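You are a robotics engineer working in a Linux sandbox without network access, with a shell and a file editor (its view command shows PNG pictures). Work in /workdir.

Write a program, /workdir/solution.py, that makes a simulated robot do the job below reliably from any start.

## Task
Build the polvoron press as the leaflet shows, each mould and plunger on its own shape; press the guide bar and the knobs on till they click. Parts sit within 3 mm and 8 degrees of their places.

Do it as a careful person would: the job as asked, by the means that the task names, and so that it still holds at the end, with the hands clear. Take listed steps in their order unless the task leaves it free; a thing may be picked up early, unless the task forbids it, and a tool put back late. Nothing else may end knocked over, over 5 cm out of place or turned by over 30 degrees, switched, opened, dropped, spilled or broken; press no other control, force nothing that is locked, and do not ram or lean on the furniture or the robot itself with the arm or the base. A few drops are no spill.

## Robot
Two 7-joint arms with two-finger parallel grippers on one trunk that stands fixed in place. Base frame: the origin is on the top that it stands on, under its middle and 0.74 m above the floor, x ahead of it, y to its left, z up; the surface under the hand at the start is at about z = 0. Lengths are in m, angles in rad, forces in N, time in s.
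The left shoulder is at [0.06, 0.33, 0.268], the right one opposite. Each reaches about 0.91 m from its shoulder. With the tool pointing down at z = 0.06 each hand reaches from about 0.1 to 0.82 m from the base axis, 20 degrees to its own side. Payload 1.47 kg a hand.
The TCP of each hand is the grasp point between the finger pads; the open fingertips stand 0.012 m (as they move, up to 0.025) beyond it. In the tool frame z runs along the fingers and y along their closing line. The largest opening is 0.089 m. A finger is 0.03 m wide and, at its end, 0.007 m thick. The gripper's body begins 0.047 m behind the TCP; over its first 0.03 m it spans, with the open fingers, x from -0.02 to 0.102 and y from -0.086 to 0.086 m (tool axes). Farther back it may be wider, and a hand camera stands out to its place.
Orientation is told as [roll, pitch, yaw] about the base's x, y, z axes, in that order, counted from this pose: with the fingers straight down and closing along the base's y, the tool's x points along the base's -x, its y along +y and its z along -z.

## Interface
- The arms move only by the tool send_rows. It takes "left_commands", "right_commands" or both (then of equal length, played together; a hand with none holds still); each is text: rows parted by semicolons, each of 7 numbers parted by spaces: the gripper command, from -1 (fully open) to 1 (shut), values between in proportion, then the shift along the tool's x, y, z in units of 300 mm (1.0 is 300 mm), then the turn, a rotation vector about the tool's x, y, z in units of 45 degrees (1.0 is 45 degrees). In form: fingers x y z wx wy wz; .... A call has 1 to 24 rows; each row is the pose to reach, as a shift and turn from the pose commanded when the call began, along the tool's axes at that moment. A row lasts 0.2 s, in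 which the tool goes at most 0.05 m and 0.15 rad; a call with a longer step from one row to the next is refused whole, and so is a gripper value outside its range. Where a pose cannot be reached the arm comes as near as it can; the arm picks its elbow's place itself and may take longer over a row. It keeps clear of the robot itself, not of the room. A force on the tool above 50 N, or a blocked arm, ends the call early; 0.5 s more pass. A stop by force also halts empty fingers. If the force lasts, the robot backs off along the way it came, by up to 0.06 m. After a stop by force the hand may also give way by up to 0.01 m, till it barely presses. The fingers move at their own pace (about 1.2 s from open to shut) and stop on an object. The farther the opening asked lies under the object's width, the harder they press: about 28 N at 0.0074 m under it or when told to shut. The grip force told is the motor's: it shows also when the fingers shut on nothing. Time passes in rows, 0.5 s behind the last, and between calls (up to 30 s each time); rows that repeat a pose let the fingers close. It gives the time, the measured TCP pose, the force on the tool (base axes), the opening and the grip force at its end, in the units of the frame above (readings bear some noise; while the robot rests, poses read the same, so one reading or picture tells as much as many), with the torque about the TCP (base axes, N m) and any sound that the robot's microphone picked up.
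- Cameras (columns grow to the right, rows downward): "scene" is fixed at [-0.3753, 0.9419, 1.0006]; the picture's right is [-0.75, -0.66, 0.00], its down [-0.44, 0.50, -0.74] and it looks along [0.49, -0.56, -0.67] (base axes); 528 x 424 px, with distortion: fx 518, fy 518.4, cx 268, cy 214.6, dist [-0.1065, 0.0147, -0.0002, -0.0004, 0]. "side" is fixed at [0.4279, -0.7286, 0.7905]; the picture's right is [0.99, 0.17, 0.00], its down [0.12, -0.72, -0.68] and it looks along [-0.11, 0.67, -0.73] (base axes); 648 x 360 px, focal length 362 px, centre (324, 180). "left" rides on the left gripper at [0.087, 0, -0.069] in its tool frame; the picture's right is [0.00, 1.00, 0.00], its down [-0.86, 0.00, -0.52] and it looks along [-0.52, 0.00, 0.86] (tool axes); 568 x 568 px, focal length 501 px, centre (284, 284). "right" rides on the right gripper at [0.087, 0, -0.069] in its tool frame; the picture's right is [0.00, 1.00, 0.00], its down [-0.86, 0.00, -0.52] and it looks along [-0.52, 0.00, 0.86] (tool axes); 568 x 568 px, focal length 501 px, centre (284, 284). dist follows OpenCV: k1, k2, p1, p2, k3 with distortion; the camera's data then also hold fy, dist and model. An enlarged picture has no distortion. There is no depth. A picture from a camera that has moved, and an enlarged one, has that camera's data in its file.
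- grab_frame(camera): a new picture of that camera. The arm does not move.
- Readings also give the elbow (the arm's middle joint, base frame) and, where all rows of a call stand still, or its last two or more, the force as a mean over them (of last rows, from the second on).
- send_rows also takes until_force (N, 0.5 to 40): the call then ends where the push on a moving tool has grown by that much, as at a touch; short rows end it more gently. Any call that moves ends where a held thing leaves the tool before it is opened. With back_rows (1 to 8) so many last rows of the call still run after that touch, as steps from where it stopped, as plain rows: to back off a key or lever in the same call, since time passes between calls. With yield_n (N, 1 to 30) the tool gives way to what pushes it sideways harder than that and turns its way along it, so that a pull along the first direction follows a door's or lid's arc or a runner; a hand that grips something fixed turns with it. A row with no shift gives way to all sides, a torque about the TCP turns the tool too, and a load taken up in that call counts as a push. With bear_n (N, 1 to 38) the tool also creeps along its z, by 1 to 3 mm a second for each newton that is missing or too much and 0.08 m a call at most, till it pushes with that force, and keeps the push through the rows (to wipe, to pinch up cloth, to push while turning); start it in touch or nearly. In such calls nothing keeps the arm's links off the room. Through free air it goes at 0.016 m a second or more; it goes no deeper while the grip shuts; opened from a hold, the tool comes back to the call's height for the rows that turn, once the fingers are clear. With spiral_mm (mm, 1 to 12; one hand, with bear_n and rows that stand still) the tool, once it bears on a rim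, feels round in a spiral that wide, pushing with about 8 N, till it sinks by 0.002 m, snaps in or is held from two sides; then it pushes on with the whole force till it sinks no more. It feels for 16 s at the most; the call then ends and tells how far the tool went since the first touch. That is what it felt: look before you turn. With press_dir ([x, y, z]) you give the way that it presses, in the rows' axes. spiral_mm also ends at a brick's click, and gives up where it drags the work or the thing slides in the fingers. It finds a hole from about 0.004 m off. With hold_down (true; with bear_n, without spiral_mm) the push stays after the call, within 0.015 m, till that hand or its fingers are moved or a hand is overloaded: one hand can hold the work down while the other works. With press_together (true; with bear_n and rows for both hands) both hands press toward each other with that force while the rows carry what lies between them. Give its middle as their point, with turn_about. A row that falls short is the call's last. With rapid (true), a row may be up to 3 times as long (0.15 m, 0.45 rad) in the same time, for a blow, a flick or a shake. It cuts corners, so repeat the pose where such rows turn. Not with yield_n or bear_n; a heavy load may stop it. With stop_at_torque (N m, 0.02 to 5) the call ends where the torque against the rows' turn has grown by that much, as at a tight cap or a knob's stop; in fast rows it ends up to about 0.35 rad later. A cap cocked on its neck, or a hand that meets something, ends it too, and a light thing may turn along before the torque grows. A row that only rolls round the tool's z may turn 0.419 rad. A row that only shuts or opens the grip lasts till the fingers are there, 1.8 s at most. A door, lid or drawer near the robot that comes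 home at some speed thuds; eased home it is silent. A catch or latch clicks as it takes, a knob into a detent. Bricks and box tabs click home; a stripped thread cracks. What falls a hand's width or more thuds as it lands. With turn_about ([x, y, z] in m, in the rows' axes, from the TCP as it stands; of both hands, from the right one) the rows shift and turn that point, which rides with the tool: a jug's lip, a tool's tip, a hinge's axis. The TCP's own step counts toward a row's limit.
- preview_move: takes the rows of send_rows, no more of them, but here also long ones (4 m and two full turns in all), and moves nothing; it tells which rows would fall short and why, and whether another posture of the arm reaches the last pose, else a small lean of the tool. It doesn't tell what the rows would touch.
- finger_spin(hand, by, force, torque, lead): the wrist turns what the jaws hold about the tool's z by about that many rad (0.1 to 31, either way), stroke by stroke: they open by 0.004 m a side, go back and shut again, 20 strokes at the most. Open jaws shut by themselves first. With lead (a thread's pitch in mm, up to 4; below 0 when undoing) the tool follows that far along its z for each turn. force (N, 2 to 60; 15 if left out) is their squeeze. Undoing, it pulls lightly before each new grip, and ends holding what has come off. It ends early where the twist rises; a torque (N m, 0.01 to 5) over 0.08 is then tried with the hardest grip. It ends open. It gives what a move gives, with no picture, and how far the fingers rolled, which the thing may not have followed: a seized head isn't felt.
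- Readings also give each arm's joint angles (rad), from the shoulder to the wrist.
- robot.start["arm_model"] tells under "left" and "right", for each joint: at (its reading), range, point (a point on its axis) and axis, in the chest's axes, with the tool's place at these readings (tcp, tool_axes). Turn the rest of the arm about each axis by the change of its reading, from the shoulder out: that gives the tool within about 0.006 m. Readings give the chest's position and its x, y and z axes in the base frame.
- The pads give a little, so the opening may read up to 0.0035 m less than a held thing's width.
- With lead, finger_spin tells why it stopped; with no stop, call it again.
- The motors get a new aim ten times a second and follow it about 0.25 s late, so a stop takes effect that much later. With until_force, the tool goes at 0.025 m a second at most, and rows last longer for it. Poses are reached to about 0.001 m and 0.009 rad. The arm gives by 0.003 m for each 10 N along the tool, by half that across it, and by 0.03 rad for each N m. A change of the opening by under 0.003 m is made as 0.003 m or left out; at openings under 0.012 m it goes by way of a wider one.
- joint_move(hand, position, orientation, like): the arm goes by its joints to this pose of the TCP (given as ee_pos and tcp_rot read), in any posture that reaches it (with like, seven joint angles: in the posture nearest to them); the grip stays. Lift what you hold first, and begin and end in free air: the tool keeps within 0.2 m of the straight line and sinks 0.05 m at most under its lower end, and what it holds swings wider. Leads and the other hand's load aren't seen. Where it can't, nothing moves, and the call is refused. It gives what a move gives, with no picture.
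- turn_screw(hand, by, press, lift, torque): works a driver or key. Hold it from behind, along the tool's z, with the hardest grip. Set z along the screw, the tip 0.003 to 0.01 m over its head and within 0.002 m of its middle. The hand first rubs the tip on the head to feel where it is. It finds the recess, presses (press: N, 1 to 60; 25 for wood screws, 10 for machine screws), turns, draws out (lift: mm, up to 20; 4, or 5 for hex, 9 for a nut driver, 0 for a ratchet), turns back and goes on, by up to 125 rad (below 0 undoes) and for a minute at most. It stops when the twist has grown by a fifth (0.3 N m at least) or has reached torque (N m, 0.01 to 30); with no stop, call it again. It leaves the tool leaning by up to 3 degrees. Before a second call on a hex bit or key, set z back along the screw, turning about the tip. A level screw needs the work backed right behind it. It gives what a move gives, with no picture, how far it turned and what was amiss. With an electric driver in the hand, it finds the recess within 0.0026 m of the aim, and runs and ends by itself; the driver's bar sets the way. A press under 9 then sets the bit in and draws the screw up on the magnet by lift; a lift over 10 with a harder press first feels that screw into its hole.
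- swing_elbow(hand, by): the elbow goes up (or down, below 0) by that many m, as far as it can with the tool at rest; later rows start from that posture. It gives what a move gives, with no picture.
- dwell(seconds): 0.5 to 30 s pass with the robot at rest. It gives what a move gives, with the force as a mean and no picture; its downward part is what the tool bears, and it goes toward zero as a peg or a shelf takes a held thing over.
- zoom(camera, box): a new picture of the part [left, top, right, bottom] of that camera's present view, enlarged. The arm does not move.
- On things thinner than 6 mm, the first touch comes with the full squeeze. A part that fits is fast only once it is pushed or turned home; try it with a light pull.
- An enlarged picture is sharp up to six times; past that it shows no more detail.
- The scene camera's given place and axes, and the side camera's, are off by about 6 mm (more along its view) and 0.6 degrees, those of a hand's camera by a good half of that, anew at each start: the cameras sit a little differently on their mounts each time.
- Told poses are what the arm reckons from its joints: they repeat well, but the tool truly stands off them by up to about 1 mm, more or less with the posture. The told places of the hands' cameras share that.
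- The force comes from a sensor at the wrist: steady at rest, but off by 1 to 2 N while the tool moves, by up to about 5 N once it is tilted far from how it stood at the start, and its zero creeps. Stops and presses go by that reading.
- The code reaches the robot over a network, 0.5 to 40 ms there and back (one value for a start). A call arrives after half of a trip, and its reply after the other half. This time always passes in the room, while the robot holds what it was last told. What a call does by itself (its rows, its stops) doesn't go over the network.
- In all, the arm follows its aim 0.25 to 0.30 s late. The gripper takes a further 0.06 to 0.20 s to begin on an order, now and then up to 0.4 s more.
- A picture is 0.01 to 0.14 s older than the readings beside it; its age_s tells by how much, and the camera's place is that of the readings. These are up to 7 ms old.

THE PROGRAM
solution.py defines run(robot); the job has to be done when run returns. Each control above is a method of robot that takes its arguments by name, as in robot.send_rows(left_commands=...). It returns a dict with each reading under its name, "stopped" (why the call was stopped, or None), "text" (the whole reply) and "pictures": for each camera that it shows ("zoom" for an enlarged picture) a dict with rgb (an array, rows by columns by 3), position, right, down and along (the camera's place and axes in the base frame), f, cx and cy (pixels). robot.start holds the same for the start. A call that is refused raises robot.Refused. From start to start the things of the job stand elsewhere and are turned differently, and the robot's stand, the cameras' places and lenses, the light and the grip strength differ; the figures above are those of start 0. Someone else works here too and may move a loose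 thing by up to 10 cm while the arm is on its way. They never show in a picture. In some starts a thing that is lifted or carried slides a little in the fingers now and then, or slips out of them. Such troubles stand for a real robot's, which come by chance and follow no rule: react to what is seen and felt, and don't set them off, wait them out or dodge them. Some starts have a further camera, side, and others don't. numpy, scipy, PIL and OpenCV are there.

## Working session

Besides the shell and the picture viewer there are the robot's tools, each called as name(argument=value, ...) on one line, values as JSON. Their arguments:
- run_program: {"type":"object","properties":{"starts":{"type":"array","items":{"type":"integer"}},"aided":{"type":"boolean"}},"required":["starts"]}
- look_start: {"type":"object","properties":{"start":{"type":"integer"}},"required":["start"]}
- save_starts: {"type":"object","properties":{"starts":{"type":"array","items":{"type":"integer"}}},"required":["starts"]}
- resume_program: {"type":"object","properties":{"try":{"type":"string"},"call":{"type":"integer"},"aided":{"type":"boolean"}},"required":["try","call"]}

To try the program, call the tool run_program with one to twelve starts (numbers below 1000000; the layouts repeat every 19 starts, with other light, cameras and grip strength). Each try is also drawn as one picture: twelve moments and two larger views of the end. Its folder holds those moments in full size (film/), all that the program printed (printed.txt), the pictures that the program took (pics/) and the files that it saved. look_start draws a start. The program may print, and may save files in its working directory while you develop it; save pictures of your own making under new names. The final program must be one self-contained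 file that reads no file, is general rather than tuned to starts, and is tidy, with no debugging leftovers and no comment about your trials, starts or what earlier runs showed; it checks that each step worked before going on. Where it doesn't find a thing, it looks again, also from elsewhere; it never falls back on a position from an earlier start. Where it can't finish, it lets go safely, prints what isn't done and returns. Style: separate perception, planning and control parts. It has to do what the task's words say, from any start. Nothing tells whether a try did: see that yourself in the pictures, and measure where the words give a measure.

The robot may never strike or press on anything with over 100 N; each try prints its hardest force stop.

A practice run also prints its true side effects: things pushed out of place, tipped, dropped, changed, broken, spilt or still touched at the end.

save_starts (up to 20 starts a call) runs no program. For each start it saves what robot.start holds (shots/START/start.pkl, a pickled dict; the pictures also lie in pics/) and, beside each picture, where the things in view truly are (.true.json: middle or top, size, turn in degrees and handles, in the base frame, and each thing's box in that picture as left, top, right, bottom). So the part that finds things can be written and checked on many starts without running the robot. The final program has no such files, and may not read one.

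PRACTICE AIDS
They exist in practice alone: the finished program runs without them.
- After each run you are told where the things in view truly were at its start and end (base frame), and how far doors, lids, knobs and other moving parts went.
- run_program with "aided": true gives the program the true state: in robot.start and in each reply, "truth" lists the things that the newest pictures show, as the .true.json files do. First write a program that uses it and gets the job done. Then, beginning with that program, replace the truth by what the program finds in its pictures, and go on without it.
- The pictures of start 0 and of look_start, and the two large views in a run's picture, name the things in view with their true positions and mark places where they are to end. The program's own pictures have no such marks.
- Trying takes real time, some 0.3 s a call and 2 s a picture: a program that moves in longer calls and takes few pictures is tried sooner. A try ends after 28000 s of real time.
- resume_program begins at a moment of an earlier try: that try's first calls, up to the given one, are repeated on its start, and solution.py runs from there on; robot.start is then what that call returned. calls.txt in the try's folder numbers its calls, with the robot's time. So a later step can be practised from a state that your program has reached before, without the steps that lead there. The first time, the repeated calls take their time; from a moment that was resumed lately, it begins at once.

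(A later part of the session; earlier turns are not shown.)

```bash
cd /workdir; cat src/a_geometry.py src/b1_shapes.py src/b2_kit.py src/b3_hand.py
```

```text
"""Builds the polvoron press: moulds, plungers, guide bar and knobs, in the leaflet's order."""
import colorsys
import contextlib
import copy
import functools
import itertools
from dataclasses import dataclass

import cv2
import numpy as np
from scipy import ndimage
from scipy.spatial.transform import Rotation

# ======================================================================================
# Geometry. Poses are 4 x 4 matrices in the base frame; lengths are in m, angles in rad.
# ======================================================================================

MM = 1e-3
UP = np.array([0.0, 0.0, 1.0])
FINGERS_DOWN = np.diag([-1.0, 1.0, -1.0])


def unit(v):
    v = np.asarray(v, float)
    return v / (np.linalg.norm(v, axis=-1, keepdims=True) + 1e-12)


def wrap(angle, period=2 * np.pi):
    return (angle + period / 2) % period - period / 2


def spaced(low, high, spacing):
    return np.linspace(low, high, int(np.ceil((high - low) / spacing - 1e-6)) + 1)


def resampled(points, directions, count):
    """Evenly spaced points on a line through the points, each with its direction."""
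    length = np.r_[0, np.cumsum(np.linalg.norm(np.diff(points, axis=0), axis=1))]
    stations = (np.arange(count) + 0.5) * length[-1] / count
    points, directions = (np.transpose([np.interp(stations, length, column) for column in v.T]) for v in (points, directions))
    return points, unit(directions)


def turn(rotvec):
    return Rotation.from_rotvec(rotvec).as_matrix()


def turn_vector(matrix):
    return Rotation.from_matrix(matrix).as_rotvec()


def pose(position=(0, 0, 0), rotation=None):
    result = np.eye(4)
    result[:3, 3] = position
    if rotation is not None:
        result[:3, :3] = rotation
    return result


def upright(x, y, z, yaw=0.0):
    return pose((x, y, z), turn(UP * yaw))


def inverse(a):
    return pose(-a[:3, :3].T @ a[:3, 3], a[:3, :3].T)


def carry(a, points):
    """Points given in the frame of the pose a, told in the frame outside it."""
    return np.asarray(points, float) @ a[:3, :3].T + a[:3, 3]


def shifted(a, by):
    return pose(a[:3, 3] + by, a[:3, :3])


def at_height(a, z):
    return shifted(a, UP * (z - a[2, 3]))


def yaw_of(a):
    return np.arctan2(a[1, 0] - a[0, 1], a[0, 0] + a[1, 1])


def tilt_of(a):
    return np.arccos(np.clip(a[2, 2], -1, 1))


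def stands(a):
    return tilt_of(a) < 0.7


def turned_about(a, point, rotvec):
    return pose(point, turn(rotvec)) @ shifted(a, -point)


def difference(a, b):
    """Distance and angle between two poses."""
    return np.linalg.norm(a[:3, 3] - b[:3, 3]), np.linalg.norm(turn_vector(a[:3, :3].T @ b[:3, :3]))


def between(a, b, share):
    swing = turn_vector(a[:3, :3].T @ b[:3, :3])
    return pose(a[:3, 3] + share * (b[:3, 3] - a[:3, 3]), a[:3, :3] @ turn(share * swing))


def tool_pose(position, yaw, pitch=0.0):
    """The tool with its fingers down, pitched about its closing line and then turned by yaw."""
    return pose(position, turn(UP * yaw) @ turn([0, pitch, 0]) @ FINGERS_DOWN)


def tool_yaw(tool):
    return np.arctan2(-tool[0, 1], tool[1, 1])
@dataclass(frozen=True)
class Shape:
    """A convex outline: a regular polygon with round corners, a circle or an ellipse."""
    name: str
    sides: int
    inradius: float
    corner: float = 0.0
    first_side: float = 0.0
    long_radius: float = 0.0

    @property
    def period(self):
        """The smallest turn that maps the outline onto itself; 0 for a circle."""
        return 2 * np.pi / self.sides if self.sides else (np.pi if self.long_radius else 0.0)

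    def outline(self, grow=0.0, count=48):
        """Evenly spaced points on the outline moved outward by grow, with their normals."""
        angles = np.linspace(0, 2 * np.pi, 361) + self.first_side + 1e-4
        normals = np.c_[np.cos(angles), np.sin(angles)]
        if self.sides:
            facing = angles - wrap(angles - self.first_side - self.period / 2, self.period)
            radius = max(self.corner + grow, 0.0)
            core = (self.inradius + grow - radius) / np.cos(np.pi / self.sides)
            points = core * np.c_[np.cos(facing), np.sin(facing)] + radius * normals
        else:
            radii = np.array([self.inradius, self.long_radius or self.inradius])
            points = radii ** 2 * normals / np.linalg.norm(radii * normals, axis=1, keepdims=True) + grow * normals
        return resampled(points, normals, count)

    def outlines(self, grows):
        return tuple(np.vstack(v) for v in zip(*(self.outline(grow, 96) for grow in grows)))


def circle(radius):
    return Shape("circle", 0, radius)


def dome_contour(disc, radius, eye, count=28):
    """Points and tangents of the upper outline that eye sees of a level disc padded all round by radius."""
    ray = unit(eye - disc.mean(0))
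    level = unit(np.cross(ray, UP) + 1e-9)
    angles = np.linspace(0, np.pi, 91)
    normals = np.outer(np.cos(angles), level) + np.outer(np.sin(angles), np.cross(level, ray))
    points = disc[(normals @ disc.T).argmax(1)] + radius * normals
    return resampled(points, np.cross(normals, ray), count)


class Model:
    """A thing's form: sampled edges, upright columns, convex solids that hide them, and points on its skin."""

    def __init__(self):
        self.points, self.tangents, self.weights = np.zeros((0, 3)), np.zeros((0, 3)), np.zeros(0)
        self.columns, self.solids, self.skin = [], [], np.zeros((0, 3))

    def _add(self, points, tangents, weight):
        self.points = np.vstack([self.points, points])
        self.tangents = np.vstack([self.tangents, tangents])
        self.weights = np.r_[self.weights, np.ones(len(points)) * weight]
        return self

    def loop(self, shape, z, grow=0.0, at=(0, 0), count=48, weight=1.0):
        points, normals = shape.outline(grow, count)
        return self._add(np.c_[points + at, np.full(count, z)], np.cross(UP, np.c_[normals, np.zeros(count)]), weight)

    def line(self, start, end, count, weight=1.0):
        start, end = np.array(start, float), np.array(end, float)
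        points = start + np.outer((np.arange(count) + 0.5) / count, end - start)
        return self._add(points, np.tile(unit(end - start), (count, 1)), weight)

    def rectangle(self, half_x, half_y, z, spacing, weight=1.0):
        corners = [(half_x, half_y, z), (-half_x, half_y, z), (-half_x, -half_y, z), (half_x, -half_y, z)]
        for i, start in enumerate(corners):
            self.line(start, corners[(i + 1) % 4], int(2 * (half_y if i % 2 else half_x) / spacing) + 3, weight)
        return self

    def prism(self, shape, low, high, grow=0.0, at=(0, 0)):
        points, normals = shape.outline(grow, 24)
        faces = np.vstack([np.c_[normals, np.zeros(24)], UP, -UP])
        self.solids.append((faces, np.r_[((points + at) * normals).sum(1), high, -low]))
        ring = points[::2 if shape.inradius > 10 * MM else 4] + at
        self.skin = np.vstack([self.skin, *(np.c_[ring, np.full(len(ring), z)] for z in spaced(low, high, 13 * MM))])
        return self

    def box(self, low, high, spacing=13 * MM):
        self.solids.append((np.vstack([np.eye(3), -np.eye(3)]), np.r_[high, np.negative(low)]))
        grid = np.meshgrid(*(spaced(a, b, spacing) for a, b in zip(low, high)))
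        self.skin = np.vstack([self.skin, np.stack(grid, -1).reshape(-1, 3)])
        return self

    def include(self, other, place):
        """Adds another model that stands upright at a place in this one's frame."""
        rotation, shift = place[:3, :3], place[:3, 3]
        self._add(carry(place, other.points), other.tangents @ rotation.T, other.weights)
        self.columns += [(carry(place, ring), normals @ rotation.T, *rest) for ring, normals, *rest in other.columns]
        self.solids += [(faces @ rotation.T, offsets + faces @ rotation.T @ shift) for faces, offsets in other.solids]
        self.skin = np.vstack([self.skin, carry(place, other.skin)])
        return self

    def column(self, shape, low, high, grow=0.0, at=(0, 0), weight=1.0, fillet=0.0):
        """A prism whose sides show as edges where the view grazes them; so does a fillet that rounds off its top."""
        points, normals = shape.outline(grow, 144)
        ring = np.c_[points + at, np.full(144, high)]
        self.columns.append((ring, np.c_[normals, np.zeros(144)], high - low, weight, fillet))
        return self.prism(shape, low, high, grow, at)

    def edges(self, eye):
        """Points, tangents and weights of all edges, with the outlines of the columns as seen from eye."""
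        seen = Model()._add(self.points, self.tangents, self.weights)
        for ring, normals, length, weight, fillet in self.columns:
            behind = ((eye - ring) * normals).sum(1) < 0
            if fillet:
                seen._add(*dome_contour(ring - fillet * normals, fillet, eye), weight)
            if np.linalg.norm((eye - ring.mean(0))[:2]) > 1.5 * np.linalg.norm(ring[0] - ring.mean(0)):
                for top in ring[behind != np.roll(behind, 1)]:
                    seen.line(top - UP * length, top, int(length / (3 * MM)) + 2, weight)
        return seen.points, seen.tangents, seen.weights

    def hides(self, points, eye, margin=-0.4 * MM):
        """Which points lie behind or inside one of the solids, each grown by margin."""
        hidden = np.zeros(len(points), bool)
        for faces, offsets in self.solids:
            room = offsets + margin - points @ faces.T
            rate = (eye - points) @ faces.T
            rate = np.where(np.abs(rate) < 1e-12, 1e-12, rate)
            enter = np.where(rate < 0, room / rate, 0).max(1, initial=0)
            leave = np.where(rate > 0, room / rate, 1).min(1, initial=1)
            hidden |= enter < leave
        return hidden
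PLATE_Z, BOSS_Z, SHOULDER_Z, POST_Z, POST_X = 20 * MM, 24.8 * MM, 68.6 * MM, 109 * MM, 140 * MM
MOULD_HEIGHT, MOULD_WALL = 24 * MM, 3.5 * MM
HEAD_HEIGHT, PLUNGER_HEIGHT, STEM_RADIUS = 9.4 * MM, 78.1 * MM, 4 * MM
COLLAR_Z, COLLAR_RADIUS = 38.8 * MM, 6.48 * MM
BAR_HALF_LENGTH, BAR_HALF_WIDTH, BAR_HEIGHT = 151 * MM, 13 * MM, 12 * MM
BAR_OVERTURNED = pose(UP * BAR_HEIGHT, turn([np.pi, 0, 0]))
KNOB_RADIUS, KNOB_HEIGHT, KNOB_BORE_RADIUS, KNOB_BORE_DEPTH = 11.85 * MM, 18 * MM, 4.2 * MM, 9.5 * MM
DOT_Y, DOT_RADIUS = -36 * MM, 5.92 * MM


@dataclass(frozen=True)
class Station:
    """One of the five places along the bed: its raised shape and the colour of its dot and knob."""
    x: float
    shape: Shape
    colour: str


STATIONS = (
    Station(-104 * MM, Shape("round", 0, 15.6 * MM), "red"),
    Station(-52 * MM, Shape("square", 4, 14.06 * MM, 3.65 * MM), "blue"),
    Station(0.0, Shape("oval", 0, 12.6 * MM, long_radius=20.6 * MM), "yellow"),
    Station(52 * MM, Shape("triangular", 3, 11.6 * MM, 3.64 * MM, -np.pi / 2), "green"),
    Station(104 * MM, Shape("six-sided", 6, 15.07 * MM, 2.9 * MM), "purple"),
)


def bed_model():
    model = Model().rectangle(152 * MM, 45.7 * MM, PLATE_Z, 8 * MM, 0.2)
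    model.box((-157 * MM, -50 * MM, 0), (157 * MM, 50 * MM, PLATE_Z - 0.5 * MM), 20 * MM)
    for station in STATIONS:
        at, shape = (station.x, 0), station.shape
        model.loop(circle(DOT_RADIUS), PLATE_Z, at=(station.x, DOT_Y), count=20)
        model.loop(shape, BOSS_Z, -1.36 * MM, at, 36).loop(shape, PLATE_Z, 0, at, 36, 0.5)
        model.prism(shape, PLATE_Z, BOSS_Z - 1.4 * MM, 0, at)
    for at in ((-POST_X, 0), (POST_X, 0)):
        model.column(circle(8 * MM), PLATE_Z, SHOULDER_Z, at=at, weight=0.5)
        model.column(circle(4 * MM), SHOULDER_Z, POST_Z - 3.3 * MM, at=at, weight=0.5)
        model.loop(circle(8 * MM), SHOULDER_Z, at=at, count=16, weight=0.5)
    return model


def mould_model(shape):
    model = Model().loop(shape, MOULD_HEIGHT, MOULD_WALL).loop(shape, MOULD_HEIGHT, 1.3 * MM)
    return model.loop(shape, 0, MOULD_WALL, count=32, weight=0.4).column(shape, 0, MOULD_HEIGHT, MOULD_WALL, weight=0.7)


def plunger_model(shape):
    model = Model().loop(shape, HEAD_HEIGHT, -0.18 * MM, count=64).loop(shape, 1.3 * MM, -0.18 * MM, weight=0.3)
    model.loop(shape, 0, -1.5 * MM, weight=0.3).prism(shape, 0, HEAD_HEIGHT, -0.18 * MM)
    collar, stem = circle(COLLAR_RADIUS), circle(STEM_RADIUS)
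    model.column(collar, HEAD_HEIGHT, COLLAR_Z, weight=0.7).column(stem, 41 * MM, 75.8 * MM, weight=0.7)
    model.loop(collar, HEAD_HEIGHT, count=16, weight=0.3).loop(collar, COLLAR_Z, count=16, weight=0.3)
    return model.loop(stem, 75.8 * MM, count=12, weight=0.5).loop(circle(2.53 * MM), PLUNGER_HEIGHT, count=12, weight=0.7)


def stem_top_model():
    stem = circle(STEM_RADIUS)
    model = Model().column(stem, 60 * MM, 75.8 * MM).loop(stem, 75.8 * MM, count=16, weight=0.5)
    return model.loop(circle(2.53 * MM), PLUNGER_HEIGHT, count=20)


@functools.cache
def bar_model(underside=0.1):
    """The guide bar; the edges of its underside count for so much."""
    model = Model()
    for z, weight in ((BAR_HEIGHT, 1.0), (0, underside)):
        model.rectangle(BAR_HALF_LENGTH, BAR_HALF_WIDTH, z, 5 * MM, weight)
        for x, radius in [(s.x, 5.05 * MM) for s in STATIONS] + [(-POST_X, 4.55 * MM), (POST_X, 4.55 * MM)]:
            model.loop(circle(radius), z, at=(x, 0), count=20, weight=weight)
    for x, y in itertools.product((-BAR_HALF_LENGTH, BAR_HALF_LENGTH), (-BAR_HALF_WIDTH, BAR_HALF_WIDTH)):
        model.line((x, y, 0), (x, y, BAR_HEIGHT), 5, 8 * underside ** 2)
    return model.box((-BAR_HALF_LENGTH, -BAR_HALF_WIDTH, 0), (BAR_HALF_LENGTH, BAR_HALF_WIDTH, BAR_HEIGHT))


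def knob_model():
    side = circle(KNOB_RADIUS)
    model = Model().column(side, 0, KNOB_HEIGHT - 4 * MM, fillet=4 * MM).loop(side, 0).loop(side, 9.0 * MM, count=24, weight=0.3)
    return model.loop(circle(KNOB_BORE_RADIUS), 0, count=24)


@dataclass(frozen=True)
class Kind:
    """What the parts of one kind share. Heights count from a part's underside."""
    name: str
    outline_z: float        # where the outline that shows best from above lies
    outline_grows: tuple    # how far that outline stands out from the part's shape
    height: float
    fingertip_z: float      # how far down the fingertips reach when they grip it
    entry: float            # how far above its seat it first meets what takes it
    clicks: bool = False
    waist: tuple = ()       # from where to where it is gripped once it has toppled
    droop: float = 0.0      # how far its top points down when it lies on its side


MOULD = Kind("mould", MOULD_HEIGHT, (MOULD_WALL, 1.0 * MM), MOULD_HEIGHT, 8 * MM, BOSS_Z - PLATE_Z,
             waist=(1 * MM, 23 * MM))
PLUNGER = Kind("plunger", HEAD_HEIGHT, (-0.18 * MM,), PLUNGER_HEIGHT, 24 * MM, PLATE_Z + MOULD_HEIGHT - BOSS_Z,
               waist=(HEAD_HEIGHT, COLLAR_Z), droop=0.12)
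BAR = Kind("bar", BAR_HEIGHT, (0.0,), BAR_HEIGHT, -4 * MM, POST_Z - SHOULDER_Z, True)
KNOB = Kind("knob", 16 * MM, (0.0,), KNOB_HEIGHT, 3.5 * MM, KNOB_BORE_DEPTH, True, (0.5 * MM, 15 * MM))


@dataclass(eq=False)
class Part:
    """A part, its seat in the bed's frame, and where it was last seen (None while it is missing)."""
    name: str
    kind: Kind
    model: Model
    shape: Shape
    seat: np.ndarray
    colour: str = ""
    pose: np.ndarray = None
    fitted: bool = False

    @property
    def period(self):
        return np.pi if self.kind is BAR else self.shape.period

    @property
    def span(self):
        """The radius of a picture that shows it whole, however it lies."""
        return 0.02 + self.kind.height / 2

    @property
    def on_side(self):
        """Its rotation when it lies on its side with its top toward x."""
        return turn([0, np.pi / 2 + self.kind.droop, 0]) @ turn(-UP * self.shape.first_side)

    def middle(self, place):
        return carry(place, UP * self.kind.height / 2)

    def lowest(self, place):
        return carry(place, self.model.skin)[:, 2].min()

    def resting(self, rotation, spot):
        """The pose in which it rests on a level spot with this rotation."""
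        place = pose(rotation=rotation)
        return shifted(place, np.subtract(spot, [*self.middle(place)[:2], self.lowest(place)]))


def kit():
    """All parts in the leaflet's order. The oval and the six-sided one lead, while the fingers have room beside them."""
    stations = [STATIONS[i] for i in (2, 4, 0, 3, 1)]
    moulds = [Part(f"{s.shape.name} mould", MOULD, mould_model(s.shape), s.shape, upright(s.x, 0, PLATE_Z))
              for s in stations]
    plungers = [Part(f"{s.shape.name} plunger", PLUNGER, plunger_model(s.shape), s.shape, upright(s.x, 0, BOSS_Z))
                for s in stations]
    bar = Part("guide bar", BAR, bar_model(), circle(5.05 * MM), upright(0, 0, SHOULDER_Z))
    knobs = [Part(f"{s.colour} knob", KNOB, knob_model(), circle(KNOB_RADIUS),
                  upright(s.x, 0, BOSS_Z + PLUNGER_HEIGHT - KNOB_BORE_DEPTH), s.colour) for s in stations]
    return [*moulds, *plungers, bar, *knobs]
FULL_OPENING, PAD_HALF_WIDTH = 88.7 * MM, 15 * MM
CAMERA_TILT = np.arcsin(0.517)
CAMERA_MOUNT = pose((87 * MM, 0, -69.4 * MM), turn([0, -CAMERA_TILT, 0]) @ turn(UP * np.pi / 2))


def fingertip_reach(opening):
    """How far the fingertips stand beyond the TCP; they swing forward as they close."""
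    sideways = 35 * MM - (FULL_OPENING - opening) / 2
    return np.sqrt((54.7 * MM) ** 2 - sideways ** 2) - 30 * MM


def hand_boxes(opening):
    """The hand as boxes (low corner, high corner) in the tool's frame: pads, their backs, knuckles, then the rest."""
    gap, tip = opening / 2 / MM, fingertip_reach(opening) / MM
    finger = np.array([[(-15, gap, tip - 40), (15, gap + 7, tip)],
                       [(-9, gap, tip - 45), (9, gap + 13, tip - 9)],
                       [(-14, gap, tip - 56), (14, gap + 26, tip - 42)]])
    links = 53 + 0.84 * gap
    body = [[(-14, -links, -85), (14, links, tip - 54)],
            [(-21, -52, -65), (31, 52, -47)],
            [(-27, -54, -90), (34, 54, -62)],
            [(-58, -54, -150), (40, 54, -82)],
            [(-42, -42, -260), (42, 42, -150)],
            [(74, -14, -100), (112, 14, -64)],
            [(40, -7, -128), (90, 7, -86)]]
    fingers = np.stack([finger, np.sort(finger * [1, -1, 1], axis=1)], 1).reshape(-1, 2, 3)
    return np.vstack([fingers, body]) * MM


def hand_corners(opening):
    """The corners of the hand's boxes, but for the fingers."""
    boxes = hand_boxes(opening)[6:]
    return np.concatenate([np.c_[boxes[:, a, 0], boxes[:, b, 1], boxes[:, c, 2]]
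                           for a, b, c in itertools.product((0, 1), repeat=3)])


@functools.lru_cache(maxsize=64)
def finger_model(opening):
    """The two fingers as solids in the tool's frame."""
    model = Model()
    for low, high in hand_boxes(opening)[:6]:
        model.box(low, high)
    return model
```

```bash
cd /workdir; for s in 93 104; do echo == $s; grep -n -B4 -A3 -E "stop .*passed its limit" runs/022_start$s/log.txt | cut -c1-190; done; grep -h -B3 -A2 "stop .*passed its limit" runs/0[12][0-9]_start*/log.txt | grep -E "down|insert|press|set down|spiral" | cut -c1-140 | tail -20
```

```text
== 93
232-[665s c542]   press 22 -0.5 [-3.6  5.5 21.9] False
233-[667s c543]   press 30 -10.2 [-0.9  3.5 22.8] False
234-[677s c550]    stop send_rows stopped in row 12 (left hand): the force on the tool changed by as much as was asked; the commanded pose now l
235-[679s c551]   press 22 -0.5 [-3.6  5.5 21.1] False
236:[680s c552]    stop send_rows stopped in row 3 (left hand): the force on the tool passed its limit at 50 N (the readings are from after the 
237-[680s c552]    * send_rows {'heard': 'snap', 'stopped in row 3 (left hand)': 'the force on the tool passed its limit at 50 N (the readings are from after the stop); the commanded pose is
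238-[680s c552]   press 30 -1.1 [-0.3 -0.5  1.2] True
239-[683s c555]   fitted yellow knob True
== 104
243-[666s c531]   press 30 -12.9 [-3.7  3.  22.4] False
244-[676s c538]    stop send_rows stopped in row 12 (left hand): the force on the tool changed by as much as was asked; the commanded pose now l
245-[678s c539]   press 22 -0.7 [-3.7  5.5 21.6] False
246-[680s c540]   press 30 -0.9 [-5.7  8.  30.5] False
247:[680s c541]    stop send_rows stopped in row 3 (left hand): the force on the tool passed its limit at 50 N (the readings are from after the 
248-[680s c541]    * send_rows {'stopped in row 3 (left hand)': 'the force on the tool passed its limit at 50 N (the readings are from after the stop); the commanded pose is now the measured
249-[680s c541]   press 38 -1.2 [-0.6  0.4  1.8] False
250-[682s c542]   press 45 -1.3 [-0.7  1.3  4.6] False
[152s c136]   down [0. 0. 0.] [ 0.    0.   -3.88] [ 0.  -0.4  0.1]
[535s c475]   press 14 -0.1 [-4.  -3.5 13.1] False
[537s c476]   press 22 -0.1 [-7.7 -5.9 20.4] False
[538s c477]   press 30 -0.1 [-7.7 -5.8 27.8] False
[540s c478]   press 38 -3.2 [-0.3 -1.   0.6] False
[678s c539]   press 22 -0.7 [-3.7  5.5 21.6] False
[680s c540]   press 30 -0.9 [-5.7  8.  30.5] False
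[680s c541]   press 38 -1.2 [-0.6  0.4  1.8] False
[689s c562]   down [0.   0.   0.15] [-0.09 -0.61 -1.61] [ 0.3 -0.6  0.9]
[667s c543]   press 30 -10.2 [-0.9  3.5 22.8] False
[679s c551]   press 22 -0.5 [-3.6  5.5 21.1] False
[680s c552]   press 30 -1.1 [-0.3 -0.5  1.2] True
```

```bash
cd /workdir; cat src/c_kinematics.py src/e1_motion.py src/e2_transfer.py
```

```text
class Kinematics:
    """The postures of one arm that reach a tool pose, listed by the angle of the last joint."""

    def __init__(self, model, chest_position):
        self.rest = np.array(model["at"])
        self.limits = np.array(model["range"])
        self.axes = unit(model["axis"])
        self.points = np.array(model["point"]) + chest_position
        self.tool = pose(np.array(model["tcp"]) + chest_position, np.array(model["tool_axes"]).T)
        self.shoulder = self.points[1]
        self.outward = np.sign(self.shoulder[1])

    def _turns(self, joint, angles):
        return turn(np.multiply.outer(angles, self.axes[joint]))

    @staticmethod
    def _angle(axis, start, end):
        """The turn about axis that takes start toward end."""
        along = (start * axis).sum(-1) * (end * axis).sum(-1)
        return np.arctan2((np.cross(start, end) * axis).sum(-1), (start * end).sum(-1) - along)

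    @staticmethod
    def _cone_meeting(a, cos_a, b, cos_b, side):
        """The unit vector with the given cosines to a and b, on one side of their plane."""
        ab = (a * b).sum(-1)
        rest = np.maximum(1 - ab ** 2, 1e-9)
        ka, kb = (cos_a - ab * cos_b) / rest, (cos_b - ab * cos_a) / rest
        out = (1 - ka * cos_a - kb * cos_b) / rest
        out = np.sqrt(np.where(out < -0.01, np.nan, np.maximum(out, 0)))
        return ka[..., None] * a + kb[..., None] * b + (side * out)[..., None] * np.cross(a, b)

    def solve(self, tool, last_angles):
        """All postures within the joints' ranges, one in each row."""
        last, bend_side, shoulder_side = (g.ravel() for g in np.meshgrid(last_angles, [1, -1], [1, -1]))
        a, point, apply = self.axes, self.points, lambda m, v: np.einsum("...ij,...j->...i", m, v)
        moved = tool @ inverse(self.tool)
        undo = self._turns(6, self.rest[6] - last)
        wrist = carry(moved, point[6] + undo @ (point[5] - point[6])) - self.shoulder
        hand = moved[:3, :3] @ undo

        upper, fore = self.shoulder - point[3], point[5] - point[3]
        cosine = (upper @ upper + fore @ fore - (wrist ** 2).sum(-1)) / (
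            2 * np.linalg.norm(upper) * np.linalg.norm(fore))
        now = self._angle(a[3], fore, upper)
        elbow = now - np.sign(now) * np.arccos(np.clip(cosine, -1, 1))
        bend = self._turns(3, elbow)
        reach, forearm = unit(bend @ fore - upper), bend @ a[4]
        with np.errstate(invalid="ignore"):
            goal = self._cone_meeting(unit(wrist), (reach * forearm).sum(-1), hand @ a[5], 0 * last, bend_side)
            valid = (np.abs(cosine) < 1) & np.isfinite(goal[:, 0])
            goal = np.where(valid[:, None], goal, forearm)

        def triad(u, v):
            n = unit(np.cross(u, v))
            return np.stack([u, n, np.cross(u, n)], -1)

        ball = triad(unit(wrist), goal) @ triad(reach, forearm).swapaxes(1, 2)
        pointing = ball @ a[2]
        middle = self._cone_meeting(a[0] + 0 * pointing, pointing @ a[0], a[1], a[2] @ a[1] + 0 * last, shoulder_side)
        middle = np.nan_to_num(middle)
        first, second = self._angle(a[0], middle, pointing), self._angle(a[1], a[2], middle)
        left = (self._turns(0, first) @ self._turns(1, second)).swapaxes(1, 2) @ ball
        third = self._angle(a[2], a[3], left @ a[3])
        left = (ball @ bend).swapaxes(1, 2) @ hand
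        fifth = self._angle(a[4], a[5], left @ a[5])
        sixth = self._angle(a[5], a[4], apply(self._turns(4, -fifth) @ left, a[4]))
        q = self.rest + np.stack([first, second, third, elbow, fifth, sixth, last - self.rest[6]], -1)
        centre = self.limits.mean(1)
        q = centre + wrap(q - centre)
        return q[valid & (q > self.limits[:, 0]).all(1) & (q < self.limits[:, 1]).all(1)]

    def _links(self, posture):
        """A point on each joint's axis, and the tool's pose."""
        moved, joints = np.eye(4), []
        for joint, point in enumerate(self.points):
            joints.append(carry(moved, point))
            moved = moved @ pose(point, self._turns(joint, posture[joint] - self.rest[joint])) @ pose(-point)
        return joints, moved @ self.tool

    def tool_at(self, posture):
        return self._links(posture)[1]

    def limbs(self, posture):
        """Points along the middle of the arm, from the shoulder out to the fingers and the camera."""
        joints, tool = self._links(posture)
        corners = [joints[1], joints[3], joints[5], *carry(tool, [-0.25 * UP, 0 * UP, CAMERA_MOUNT[:3, 3]])]
        return np.vstack([np.linspace(a, b, 6) for a, b in zip(corners, corners[1:])])
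TRAVEL_Z = 0.2
LEAST_GAP, AMPLE_GAP = 0.2, 0.33


def hand_gaps(tool, opening, points):
    """The least distance from each of the hand's boxes to the points, up to 0.1 m."""
    local = carry(inverse(tool), points)
    local = local[(np.abs(local - (0.025, 0, -0.11)) < (0.2, 0.2, 0.25)).all(1)][:, None]
    boxes = hand_boxes(opening)
    outside = np.maximum(np.maximum(boxes[:, 0] - local, local - boxes[:, 1]), 0)
    return np.sqrt((outside ** 2).sum(2).min(0, initial=0.01))


def best_posture(kinematics, tool, opening=FULL_OPENING):
    """The easiest posture for a tool pose and its strain; (None, inf) where there is no natural one."""
    room = hand_gaps(tool, opening, kinematics.shoulder - np.outer([0, 0.07, 0.14, 0.21], UP)).min()
    q = kinematics.solve(tool, np.linspace(-2.9, 2.9, 88))
    if len(q) and room > 0.08:
        margins = np.minimum(q - kinematics.limits[:, 0], kinematics.limits[:, 1] - q)
        strain = (np.maximum(0.4 - margins, 0) ** 2).sum(1) * 25 + q[:, 2] ** 2 + q[:, 4] ** 2 + 0.1 * q[:, 0] ** 2
        strain += 10 * np.maximum(0.8 - q[:, 3], 0) ** 2 + 100 * (0.1 - room)
        if strain.min() < 5:
            return q[strain.argmin()], strain.min()
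    return None, np.inf


def route(kinematics, start, goal, wrist_turn):
    """Poses along a line that skirts the arm's own base, while the last joint turns by about wrist_turn."""
    shares = np.linspace(0, 1, 21)
    line = start[:3, 3] + np.outer(shares, goal[:3, 3] - start[:3, 3])
    spokes = line[:, :2] - kinematics.shoulder[:2]
    radii, bearings = np.linalg.norm(spokes, axis=1), np.unwrap(np.arctan2(spokes[:, 1], spokes[:, 0]))
    least = np.interp(shares, [0, 1], np.minimum(radii[[0, -1]], 0.28))
    line[:, :2] = kinematics.shoulder[:2] + unit(spokes) * np.maximum(radii, least)[:, None]

    first, last = tool_yaw(start), tool_yaw(goal)
    expected = -np.sign(kinematics.axes[6] @ kinematics.tool[:3, 2]) * wrist_turn
    winding = expected + wrap(last - first - (bearings[-1] - bearings[0]) - expected)
    leans = upright(0, 0, 0, -first) @ start, upright(0, 0, 0, -last) @ goal
    yaws = first + bearings - bearings[0] + shares * winding
    return [pose(point, turn(UP * yaw) @ between(*leans, share)[:3, :3])
            for point, yaw, share in zip(line, yaws, shares)]


def straightened(tool):
    """The tool with its fingers down if it leans far, so that it sweeps no wide circle when it turns."""
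    return tool if -tool[2, 2] > np.cos(0.7) else tool_pose(tool[:3, 3], tool_yaw(tool))


def paced(path, step, swing):
    """Evenly timed poses along the path, at most step and swing apart; the path's start is left out."""
    gaps = np.array([difference(a, b) for a, b in zip(path, path[1:])])
    clock = np.r_[0, np.cumsum(np.max(gaps / [step, swing], axis=1) + 1e-9)]
    places = np.interp(np.linspace(0, clock[-1], int(np.ceil(clock[-1])) + 1)[1:], clock, np.arange(len(path)))
    legs = np.minimum(places.astype(int), len(path) - 2)
    return [between(path[leg], path[leg + 1], place - leg) for leg, place in zip(legs, places)]


def viewing_pose(target, distance, yaw, pitch):
    """The tool pose whose camera has the target in the middle of its picture."""
    tool = tool_pose((0, 0, 0), yaw, pitch)
    camera = tool @ CAMERA_MOUNT
    return shifted(tool, target - distance * camera[:3, 2] - camera[:3, 3])


def sweep(room, tools):
    """How far the open hand stands out of the room at these poses."""
    corners = hand_corners(FULL_OPENING)
    return room.overhang(np.vstack([carry(tool, corners) for tool in tools]))


def plan_look(kinematics, posture_now, target, distance, room):
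    """A tool pose within the room that looks steeply down at the target; None if there is none."""
    options = []
    for yaw, pitch in itertools.product(np.arange(16) * np.pi / 8, (CAMERA_TILT, 0.3, 0.05, -0.2)):
        tool = viewing_pose(target, distance, yaw, pitch)
        if sweep(room, [tool]) < 0 and room.overhang(tool[:3, 3]) < -0.08 and tool[2, 3] > 0.17:
            posture, strain = best_posture(kinematics, tool)
            if posture is not None:
                travel = np.abs(posture - posture_now).max()
                options.append((strain + 3 * (pitch - CAMERA_TILT) ** 2 + 0.15 * travel, tool))
    return min(options, key=lambda option: option[0])[1] if options else None


def highest_view(tool, target):
    """The tool raised as far, up to the height of travel, as its camera keeps the target well in view."""
    for height in spaced(-TRAVEL_Z, -min(tool[2, 3] + 0.04, TRAVEL_Z), 0.01):
        seen = carry(inverse(at_height(tool, -height) @ CAMERA_MOUNT), target)
        if np.abs(seen[:2]).max() < 0.53 * seen[2] - 0.03:
            break
    return at_height(tool, -height)


def gap_between(points, others):
    return np.linalg.norm(points[:, None] - others, axis=2).min()


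def parkings(kinematics, room):
    """(tool, limbs) of each way in which an arm can wait: folded in, and swung outward as far as the room allows."""
    options = []
    for swing in np.arange(5) * 0.35 * kinematics.outward:
        tool = tool_pose(kinematics.shoulder + (0.23 * np.cos(swing), 0.23 * np.sin(swing), 0.07), np.pi + swing)
        posture, _ = best_posture(kinematics, tool)
        if posture is not None and (not swing or room.overhang(carry(tool, CAMERA_MOUNT[:3, 3])) < 0):
            options.append((tool, kinematics.limbs(posture)))
    return options


def plan_parking(kinematics, busy, room):
    """The least swung parking that leaves an ample gap to the busy points, else the best one: (gap, tool)."""
    options = [(min(gap_between(limbs, busy), AMPLE_GAP), tool) for tool, limbs in parkings(kinematics, room)]
    return max(options, key=lambda option: option[0])


def distance_to(point, others):
    return min(np.hypot(*(point[:2] - other[:2])) for other in others)
PICK_ROOM, RELEASE_ROOM = 12 * MM, 8 * MM
EASY = 10
BAR_GRIP_SPOTS, BAR_TIPPING = (0, -26 * MM, 26 * MM), 0.62
HANDS_APART, DRAWN_BACK = 52 * MM, pose((0, 0, -0.12))
PITCHES = (0, -0.2, 0.2, -0.35, 0.35, -0.5, -0.65)
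TURNING_PITCHES = (-0.65, -0.6, -0.55, -0.5, -0.4, -0.15, 0.15, 0.5, 0.8, 0.85, 0.9, 0.95, 1.0)


@dataclass(frozen=True, eq=False)
class Grip:
    """A way to hold a part: the tool's pose in the part's frame, and the width between the pads."""
    tool: np.ndarray
    width: float
    cost: float


@dataclass(frozen=True, eq=False)
class Transfer:
    """One arm takes a part with a grip and sets it down at place."""
    side: str
    grip: Grip
    place: np.ndarray
    cost: float


def closing_lines(part):
    """(tool yaw, middle, width, cost) of each direction in which the pads hold the upright part firmly."""
    yaws = np.arange(24) * np.pi / 12
    if part.kind is BAR:
        return [(yaw, (x, 0), 2 * BAR_HALF_WIDTH, 3.0 * (x != 0)) for yaw in (0, np.pi) for x in BAR_GRIP_SPOTS]
    if part.kind is not MOULD:
        return [(yaw, np.zeros(2), 13 * MM if part.kind is PLUNGER else 2 * KNOB_RADIUS, 0.0) for yaw in yaws]
    shape, lines = part.shape, []
    for yaw in yaws:
        across = np.array([-np.sin(yaw), np.cos(yaw)])
        reach = shape.outline(MOULD_WALL, 360)[0] @ across
        flats = np.pi / 2 if shape.long_radius else np.pi / 3 if shape.sides == 3 else shape.period
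        if not flats or abs(wrap(yaw + np.pi / 2 - shape.first_side, flats)) < 1e-6:
            width = reach.max() - reach.min()
            lines.append((yaw, across * (reach.max() + reach.min()) / 2, width, 2.0 * (width > 45 * MM)))
    return lines


def grips(part, pitches):
    for (yaw, middle, width, cost), pitch in itertools.product(closing_lines(part), pitches):
        aside = -9 * MM * np.clip(pitch / 0.3, -1, 1)
        height = part.kind.fingertip_z + (PAD_HALF_WIDTH - abs(aside)) * abs(np.sin(pitch))
        tool = tool_pose((*middle, height), yaw, pitch) @ pose((-aside, 0, -fingertip_reach(width)))
        yield Grip(tool, width, cost + 5 * abs(pitch))


def can_set_down(part, grip, place):
    """Whether the part meets the table about as soon as the fingertips do."""
    corners = carry(place @ grip.tool, [(x, 0, fingertip_reach(grip.width)) for x in (-PAD_HALF_WIDTH, PAD_HALF_WIDTH)])
    return corners[:, 2].min() > part.lowest(place) - 4 * MM


def waist_grips(part, place, yaw, pitch):
    """Grips with this lean along a toppled part's waist; those whose pads cover most of it come first."""
    line = carry(place, np.outer(np.linspace(*part.kind.waist, 16), UP))
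    tool = tool_pose((*line.mean(0)[:2], max(part.lowest(place) + 1.5 * MM, line[:, 2].min() - 7 * MM)), yaw, pitch)
    width = 2 * COLLAR_RADIUS if part.kind is PLUNGER else np.ptp(carry(place, part.model.skin) @ tool[:3, 1])
    tool = tool @ pose((PAD_HALF_WIDTH * np.sign(tool[2, 0]), 0, -fingertip_reach(width)))
    found = []
    for offset in np.arange(-20, 21) * MM:
        slid = shifted(tool, offset * np.array([np.cos(yaw), np.sin(yaw), 0]))
        local = carry(inverse(slid), line)
        covered = (np.abs(local[:, 0]) < PAD_HALF_WIDTH) & (local[:, 2] < fingertip_reach(width))
        length = np.ptp(part.kind.waist) * covered.mean()
        if length > 6 * MM:
            found.append(Grip(inverse(place) @ slid, width, (max(15 * MM - length, 0) / (5 * MM)) ** 2 - length))
    return sorted(found, key=lambda grip: grip.cost)


def misses_head(part, grip, place):
    """Whether the fingers come down clear of a lying plunger's head."""
    head = carry(place, part.model.skin[part.model.skin[:, 2] <= HEAD_HEIGHT])
    return all(hand_gaps(shifted(place @ grip.tool, UP * rise), grip.width, head).min() > 2.5 * MM for rise in (0, 0.01, 0.02))


def edge_grips(place):
    """Grips on the upper edge of a guide bar that stands on its edge."""
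    middle = pose(UP * BAR_HEIGHT / 2, turn([-np.sign(place[2, 1]) * np.pi / 2, 0, 0]))
    for x, yaw, pitch in itertools.product(BAR_GRIP_SPOTS, (0, np.pi), PITCHES[:3]):
        tool = tool_pose((x, 0, 3 * MM), yaw, pitch) @ pose((0, 0, -fingertip_reach(BAR_HEIGHT)))
        yield Grip(middle @ tool, BAR_HEIGHT, 3.0 * (x != 0) + 5 * abs(pitch))


def turning_grips(part, place, rotation):
    """For each lean of the hand, the best grip that takes the toppled part and sets it down with this rotation."""
    if part.kind is BAR:
        yield from edge_grips(place)
        return
    axis = place[:3, 2]
    yaws = np.arange(12) * np.pi / 6 if axis[2] < -0.7 else np.arctan2(axis[1], axis[0]) + np.array([0, np.pi])
    for yaw, pitch in itertools.product(yaws, TURNING_PITCHES):
        turned = rotation @ place[:3, :3].T @ tool_pose((0, 0, 0), yaw, pitch)[:3, :3]
        if turned[2, 2] < -0.2 and abs(turned[2, 1]) < 0.2:
            yield from itertools.islice((grip for grip in waist_grips(part, place, yaw, pitch)
                                         if can_set_down(part, grip, pose(rotation=rotation))
                                         and (part.kind is not PLUNGER or misses_head(part, grip, place))), 1)


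class Clearance:
    """How much room the hand has among the things on the table, and before whatever stands around them."""

    def __init__(self, scene, without):
        self.points = np.vstack([carry(place, model.skin) for model, place in scene.things(without)])
        self.room = scene.room

    def hand_cost(self, tool, opening):
        corners = carry(tool, hand_corners(opening))
        headroom = corners[:, 2].min() - 15 * MM
        if headroom < 1.5 * MM:
            return np.inf
        gaps = hand_gaps(tool, opening, self.points)
        fingers, body = gaps[:4].min(), min(gaps[4:].min(), headroom)
        overhang = self.room.overhang(corners)
        if min(fingers, body) < 1.5 * MM or overhang > 0.045:
            return np.inf
        shortfalls = (6 * MM - fingers) / (2 * MM), (15 * MM - body) / (6 * MM), (overhang + 0.01) / 0.02
        return (np.maximum(shortfalls, 0) ** 2).sum()

    def wrist_cost(self, limbs):
        """The same for the forearm and the wrist, which come low when the hand leans far."""
        wrist = limbs[6:18]
        gap = min(wrist[:, 2].min() - 15 * MM, gap_between(wrist, self.points) if wrist[:, 2].min() < 0.22 else 1)
        return np.inf if gap < 0.075 else (max(0.11 - gap, 0) / 0.02) ** 2

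    def is_free(self, points):
        """Whether something may be put down on these points: ahead of the arms' feet, and clear of all things."""
        return (points[:, 0].min() > 0.13 and self.room.overhang(points) < -0.02
                and gap_between(points[:, :2], self.points[:, :2]) > 0.04)


class Planner:
    """Plans the moves of one part. It shuns the arms and tool poses, (side, tool), with which taking it has failed."""

    def __init__(self, scene, part, kinematics, working_side, failed):
        self.scene, self.part, self.kinematics = scene, part, kinematics
        self.working_side, self.failed = working_side, failed
        self.clearance, self._rated = Clearance(scene, part), {}

    def next_move(self):
        """The next step toward the seat if that is easy, else a move after which it is; None if the part is stuck."""
        part = self.part
        step = self._seating if stands(part.pose) else self._standing_up
        direct = step(part.pose)
        if direct and direct.cost < EASY:
            return direct
        return self._preparing(step, direct.cost if direct else np.inf) or direct

    def _seating(self, start):
        for pitches in (PITCHES[:1], PITCHES):
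            transfer = self._easiest(start, grips(self.part, pitches), seats(self.scene, self.part))
            if transfer and transfer.cost < 2.5:
                break
        return transfer

    def _standing_up(self, start):
        """A toppled part is set upright. The bar is set down leaning so far that it tips onto its broad side."""
        lean = np.sign(start[2, 1]) * (np.pi / 2 - BAR_TIPPING) if self.part.kind is BAR else 0
        rotation = turn([lean, 0, 0])
        return self._easiest(start, turning_grips(self.part, start, rotation), self.resting_places(rotation)[:72])

    def _preparing(self, step, limit):
        """A transfer to a resting place from which the step is easy. What stands on its top is laid on its side."""
        part = self.part
        if part.pose[2, 2] < -0.7:
            rotations = [part.on_side @ turn(UP * roll) for roll in np.arange(12) * np.pi / 6]
        else:
            rotations = [np.eye(3) if stands(part.pose) else part.pose[:3, :3]]
        for rotation in rotations:
            holds = list(grips(part, PITCHES) if stands(part.pose) else turning_grips(part, part.pose, rotation))
            firsts = [self._easiest(part.pose, holds, [place]) for place in self.resting_places(rotation)]
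            for first in sorted(filter(None, firsts), key=lambda first: round(first.cost / 4))[:40]:
                second = first.cost + 2 < limit and step(first.place)
                if second and second.cost < min(EASY, limit - first.cost):
                    return first
        return None

    def resting_places(self, rotation):
        """Poses with this rotation, turned every way, on spots known to be level and free; the nearest come first."""
        scene, part, here = self.scene, self.part, [self.part.pose[:3, 3]]
        spots = [spot for spot in scene.beside_bed() + (scene.level_spots if part.kind is not BAR else [])
                 if tilt_of(part.pose) > 0.06 or distance_to(spot, here) > 0.02]
        places = [part.resting(turn(UP * yaw) @ rotation, spot) for spot in sorted(spots, key=lambda s: distance_to(s, here))
                  for yaw in yaw_of(scene.bed) + np.arange(12) * np.pi / 6]
        reach = BAR_HALF_LENGTH if part.kind is BAR else 0
        axis = [(x, 0, part.kind.height / 2) for x in spaced(-reach, reach, 0.03)]
        return [place for place in places if self.clearance.is_free(carry(place, axis))]

    def _easiest(self, start, holds, places):
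        picks, best = [], None
        for side, grip in itertools.product(self.kinematics, holds):
            pick = start @ grip.tool
            cost, posture = self._rate(side, pick, grip.width + PICK_ROOM)
            alike = np.array([pick[:3, 1] @ tool[:3, 1] for _, tool in self.failed if difference(pick, tool)[0] < 0.02])
            cost += grip.cost + (3 * alike ** 2 + 2 * np.maximum(alike, 0)).sum()
            cost += (side != self.working_side) + 0.7 * sum(side == failed_side for failed_side, _ in self.failed)
            picks.append((cost, side, grip, posture))
        for cost, side, grip, posture in sorted(picks, key=lambda pick: pick[0]):
            if cost < (best.cost if best else np.inf):
                more, place = self.placing(side, grip, places, posture)
                if cost + more < (best.cost if best else np.inf):
                    best = Transfer(side, grip, place, cost + more)
        return best

    def placing(self, side, grip, places, posture_before):
        """The cost and the place where the arm most easily sets down what it holds; (inf, None) if nowhere."""
        options = [(np.inf, None)]
        for place in places:
            cost, posture = self._rate(side, place @ grip.tool, grip.width + RELEASE_ROOM)
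            if np.isfinite(cost) and (self.part.kind is BAR or can_set_down(self.part, grip, place)):
                options.append((cost + 0.25 * abs(posture[6] - posture_before[6]), place))
        return min(options, key=lambda option: option[0])

    def _rate(self, side, tool, opening):
        """A tool pose's cost by the room around the arm and the ease of the posture, and the posture above it."""
        key = side, *np.round(tool[:3].ravel(), 3)
        if key not in self._rated:
            self._rated[key] = self._rate_anew(side, tool, opening)
        return self._rated[key]

    def _rate_anew(self, side, tool, opening):
        kinematics = self.kinematics[side]
        other = next(other for other in self.kinematics.values() if other is not kinematics)
        cost = self.clearance.hand_cost(tool, opening)
        cost += (max(0.45 - distance_to(tool[:3, 3], [other.shoulder]), 0) / 0.13) ** 2
        for height in (tool[2, 3], max(tool[2, 3] + 0.03, TRAVEL_Z)):
            posture, strain = best_posture(kinematics, at_height(tool, height), opening) if cost < np.inf else (None, 0)
            limbs = None if posture is None else kinematics.limbs(posture)
            gap = 0 if posture is None else plan_parking(other, limbs, self.scene.room)[0]
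            if gap < LEAST_GAP + 0.02:
                return np.inf, None
            cost += strain / 2 + self.clearance.wrist_cost(limbs) + (max(LEAST_GAP + 0.07 - gap, 0) / 0.05) ** 2
        return cost, posture


def carrying(part, tool, hold):
    """The tool raised so that the part passes over everything on the table, even if it slides a little."""
    height = POST_Z + (55 if part.kind is BAR else 25) * MM
    return shifted(tool, UP * max(height - part.lowest(tool @ hold), 0))


def seats(scene, part):
    """The part's seat in each of the turns in which it fits."""
    return [scene.seat_of(part) @ upright(0, 0, 0, yaw) for yaw in np.arange(0, 2 * np.pi - 0.01, part.period or np.pi / 12)]


def plan_handover(giver, taker, hold):
    """The tool poses in which one hand holds the bar out sideways and the other takes it from its underside,
    and how that one then holds it. None if the arms cannot meet so."""
    options, held_at = [], inverse(hold)[0, 3]
    for x, roll, aside, yaw in itertools.product((0.3, 0.37), np.arange(8) * np.pi / 4, (-1, 1), (0, np.pi)):
        bar = pose((x, 0, 0.38), turn([-giver.outward * np.pi / 2, 0, 0]) @ turn(UP * roll))
        spot = held_at + aside * HANDS_APART
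        grip = tool_pose((spot, 0, BAR.fingertip_z), yaw) @ pose((0, 0, -fingertip_reach(2 * BAR_HALF_WIDTH)))
        giving, taking = bar @ inverse(hold), bar @ BAR_OVERTURNED @ grip
        strain = sum(best_posture(arm, tool @ back)[1] for arm, tool in ((giver, giving), (taker, taking))
                     for back in (np.eye(4), DRAWN_BACK))
        options.append((strain + 50 * abs(spot), giving, taking, inverse(grip)))
    strain, *plan = min(options, key=lambda option: option[0])
    return plan if strain < np.inf else None
```

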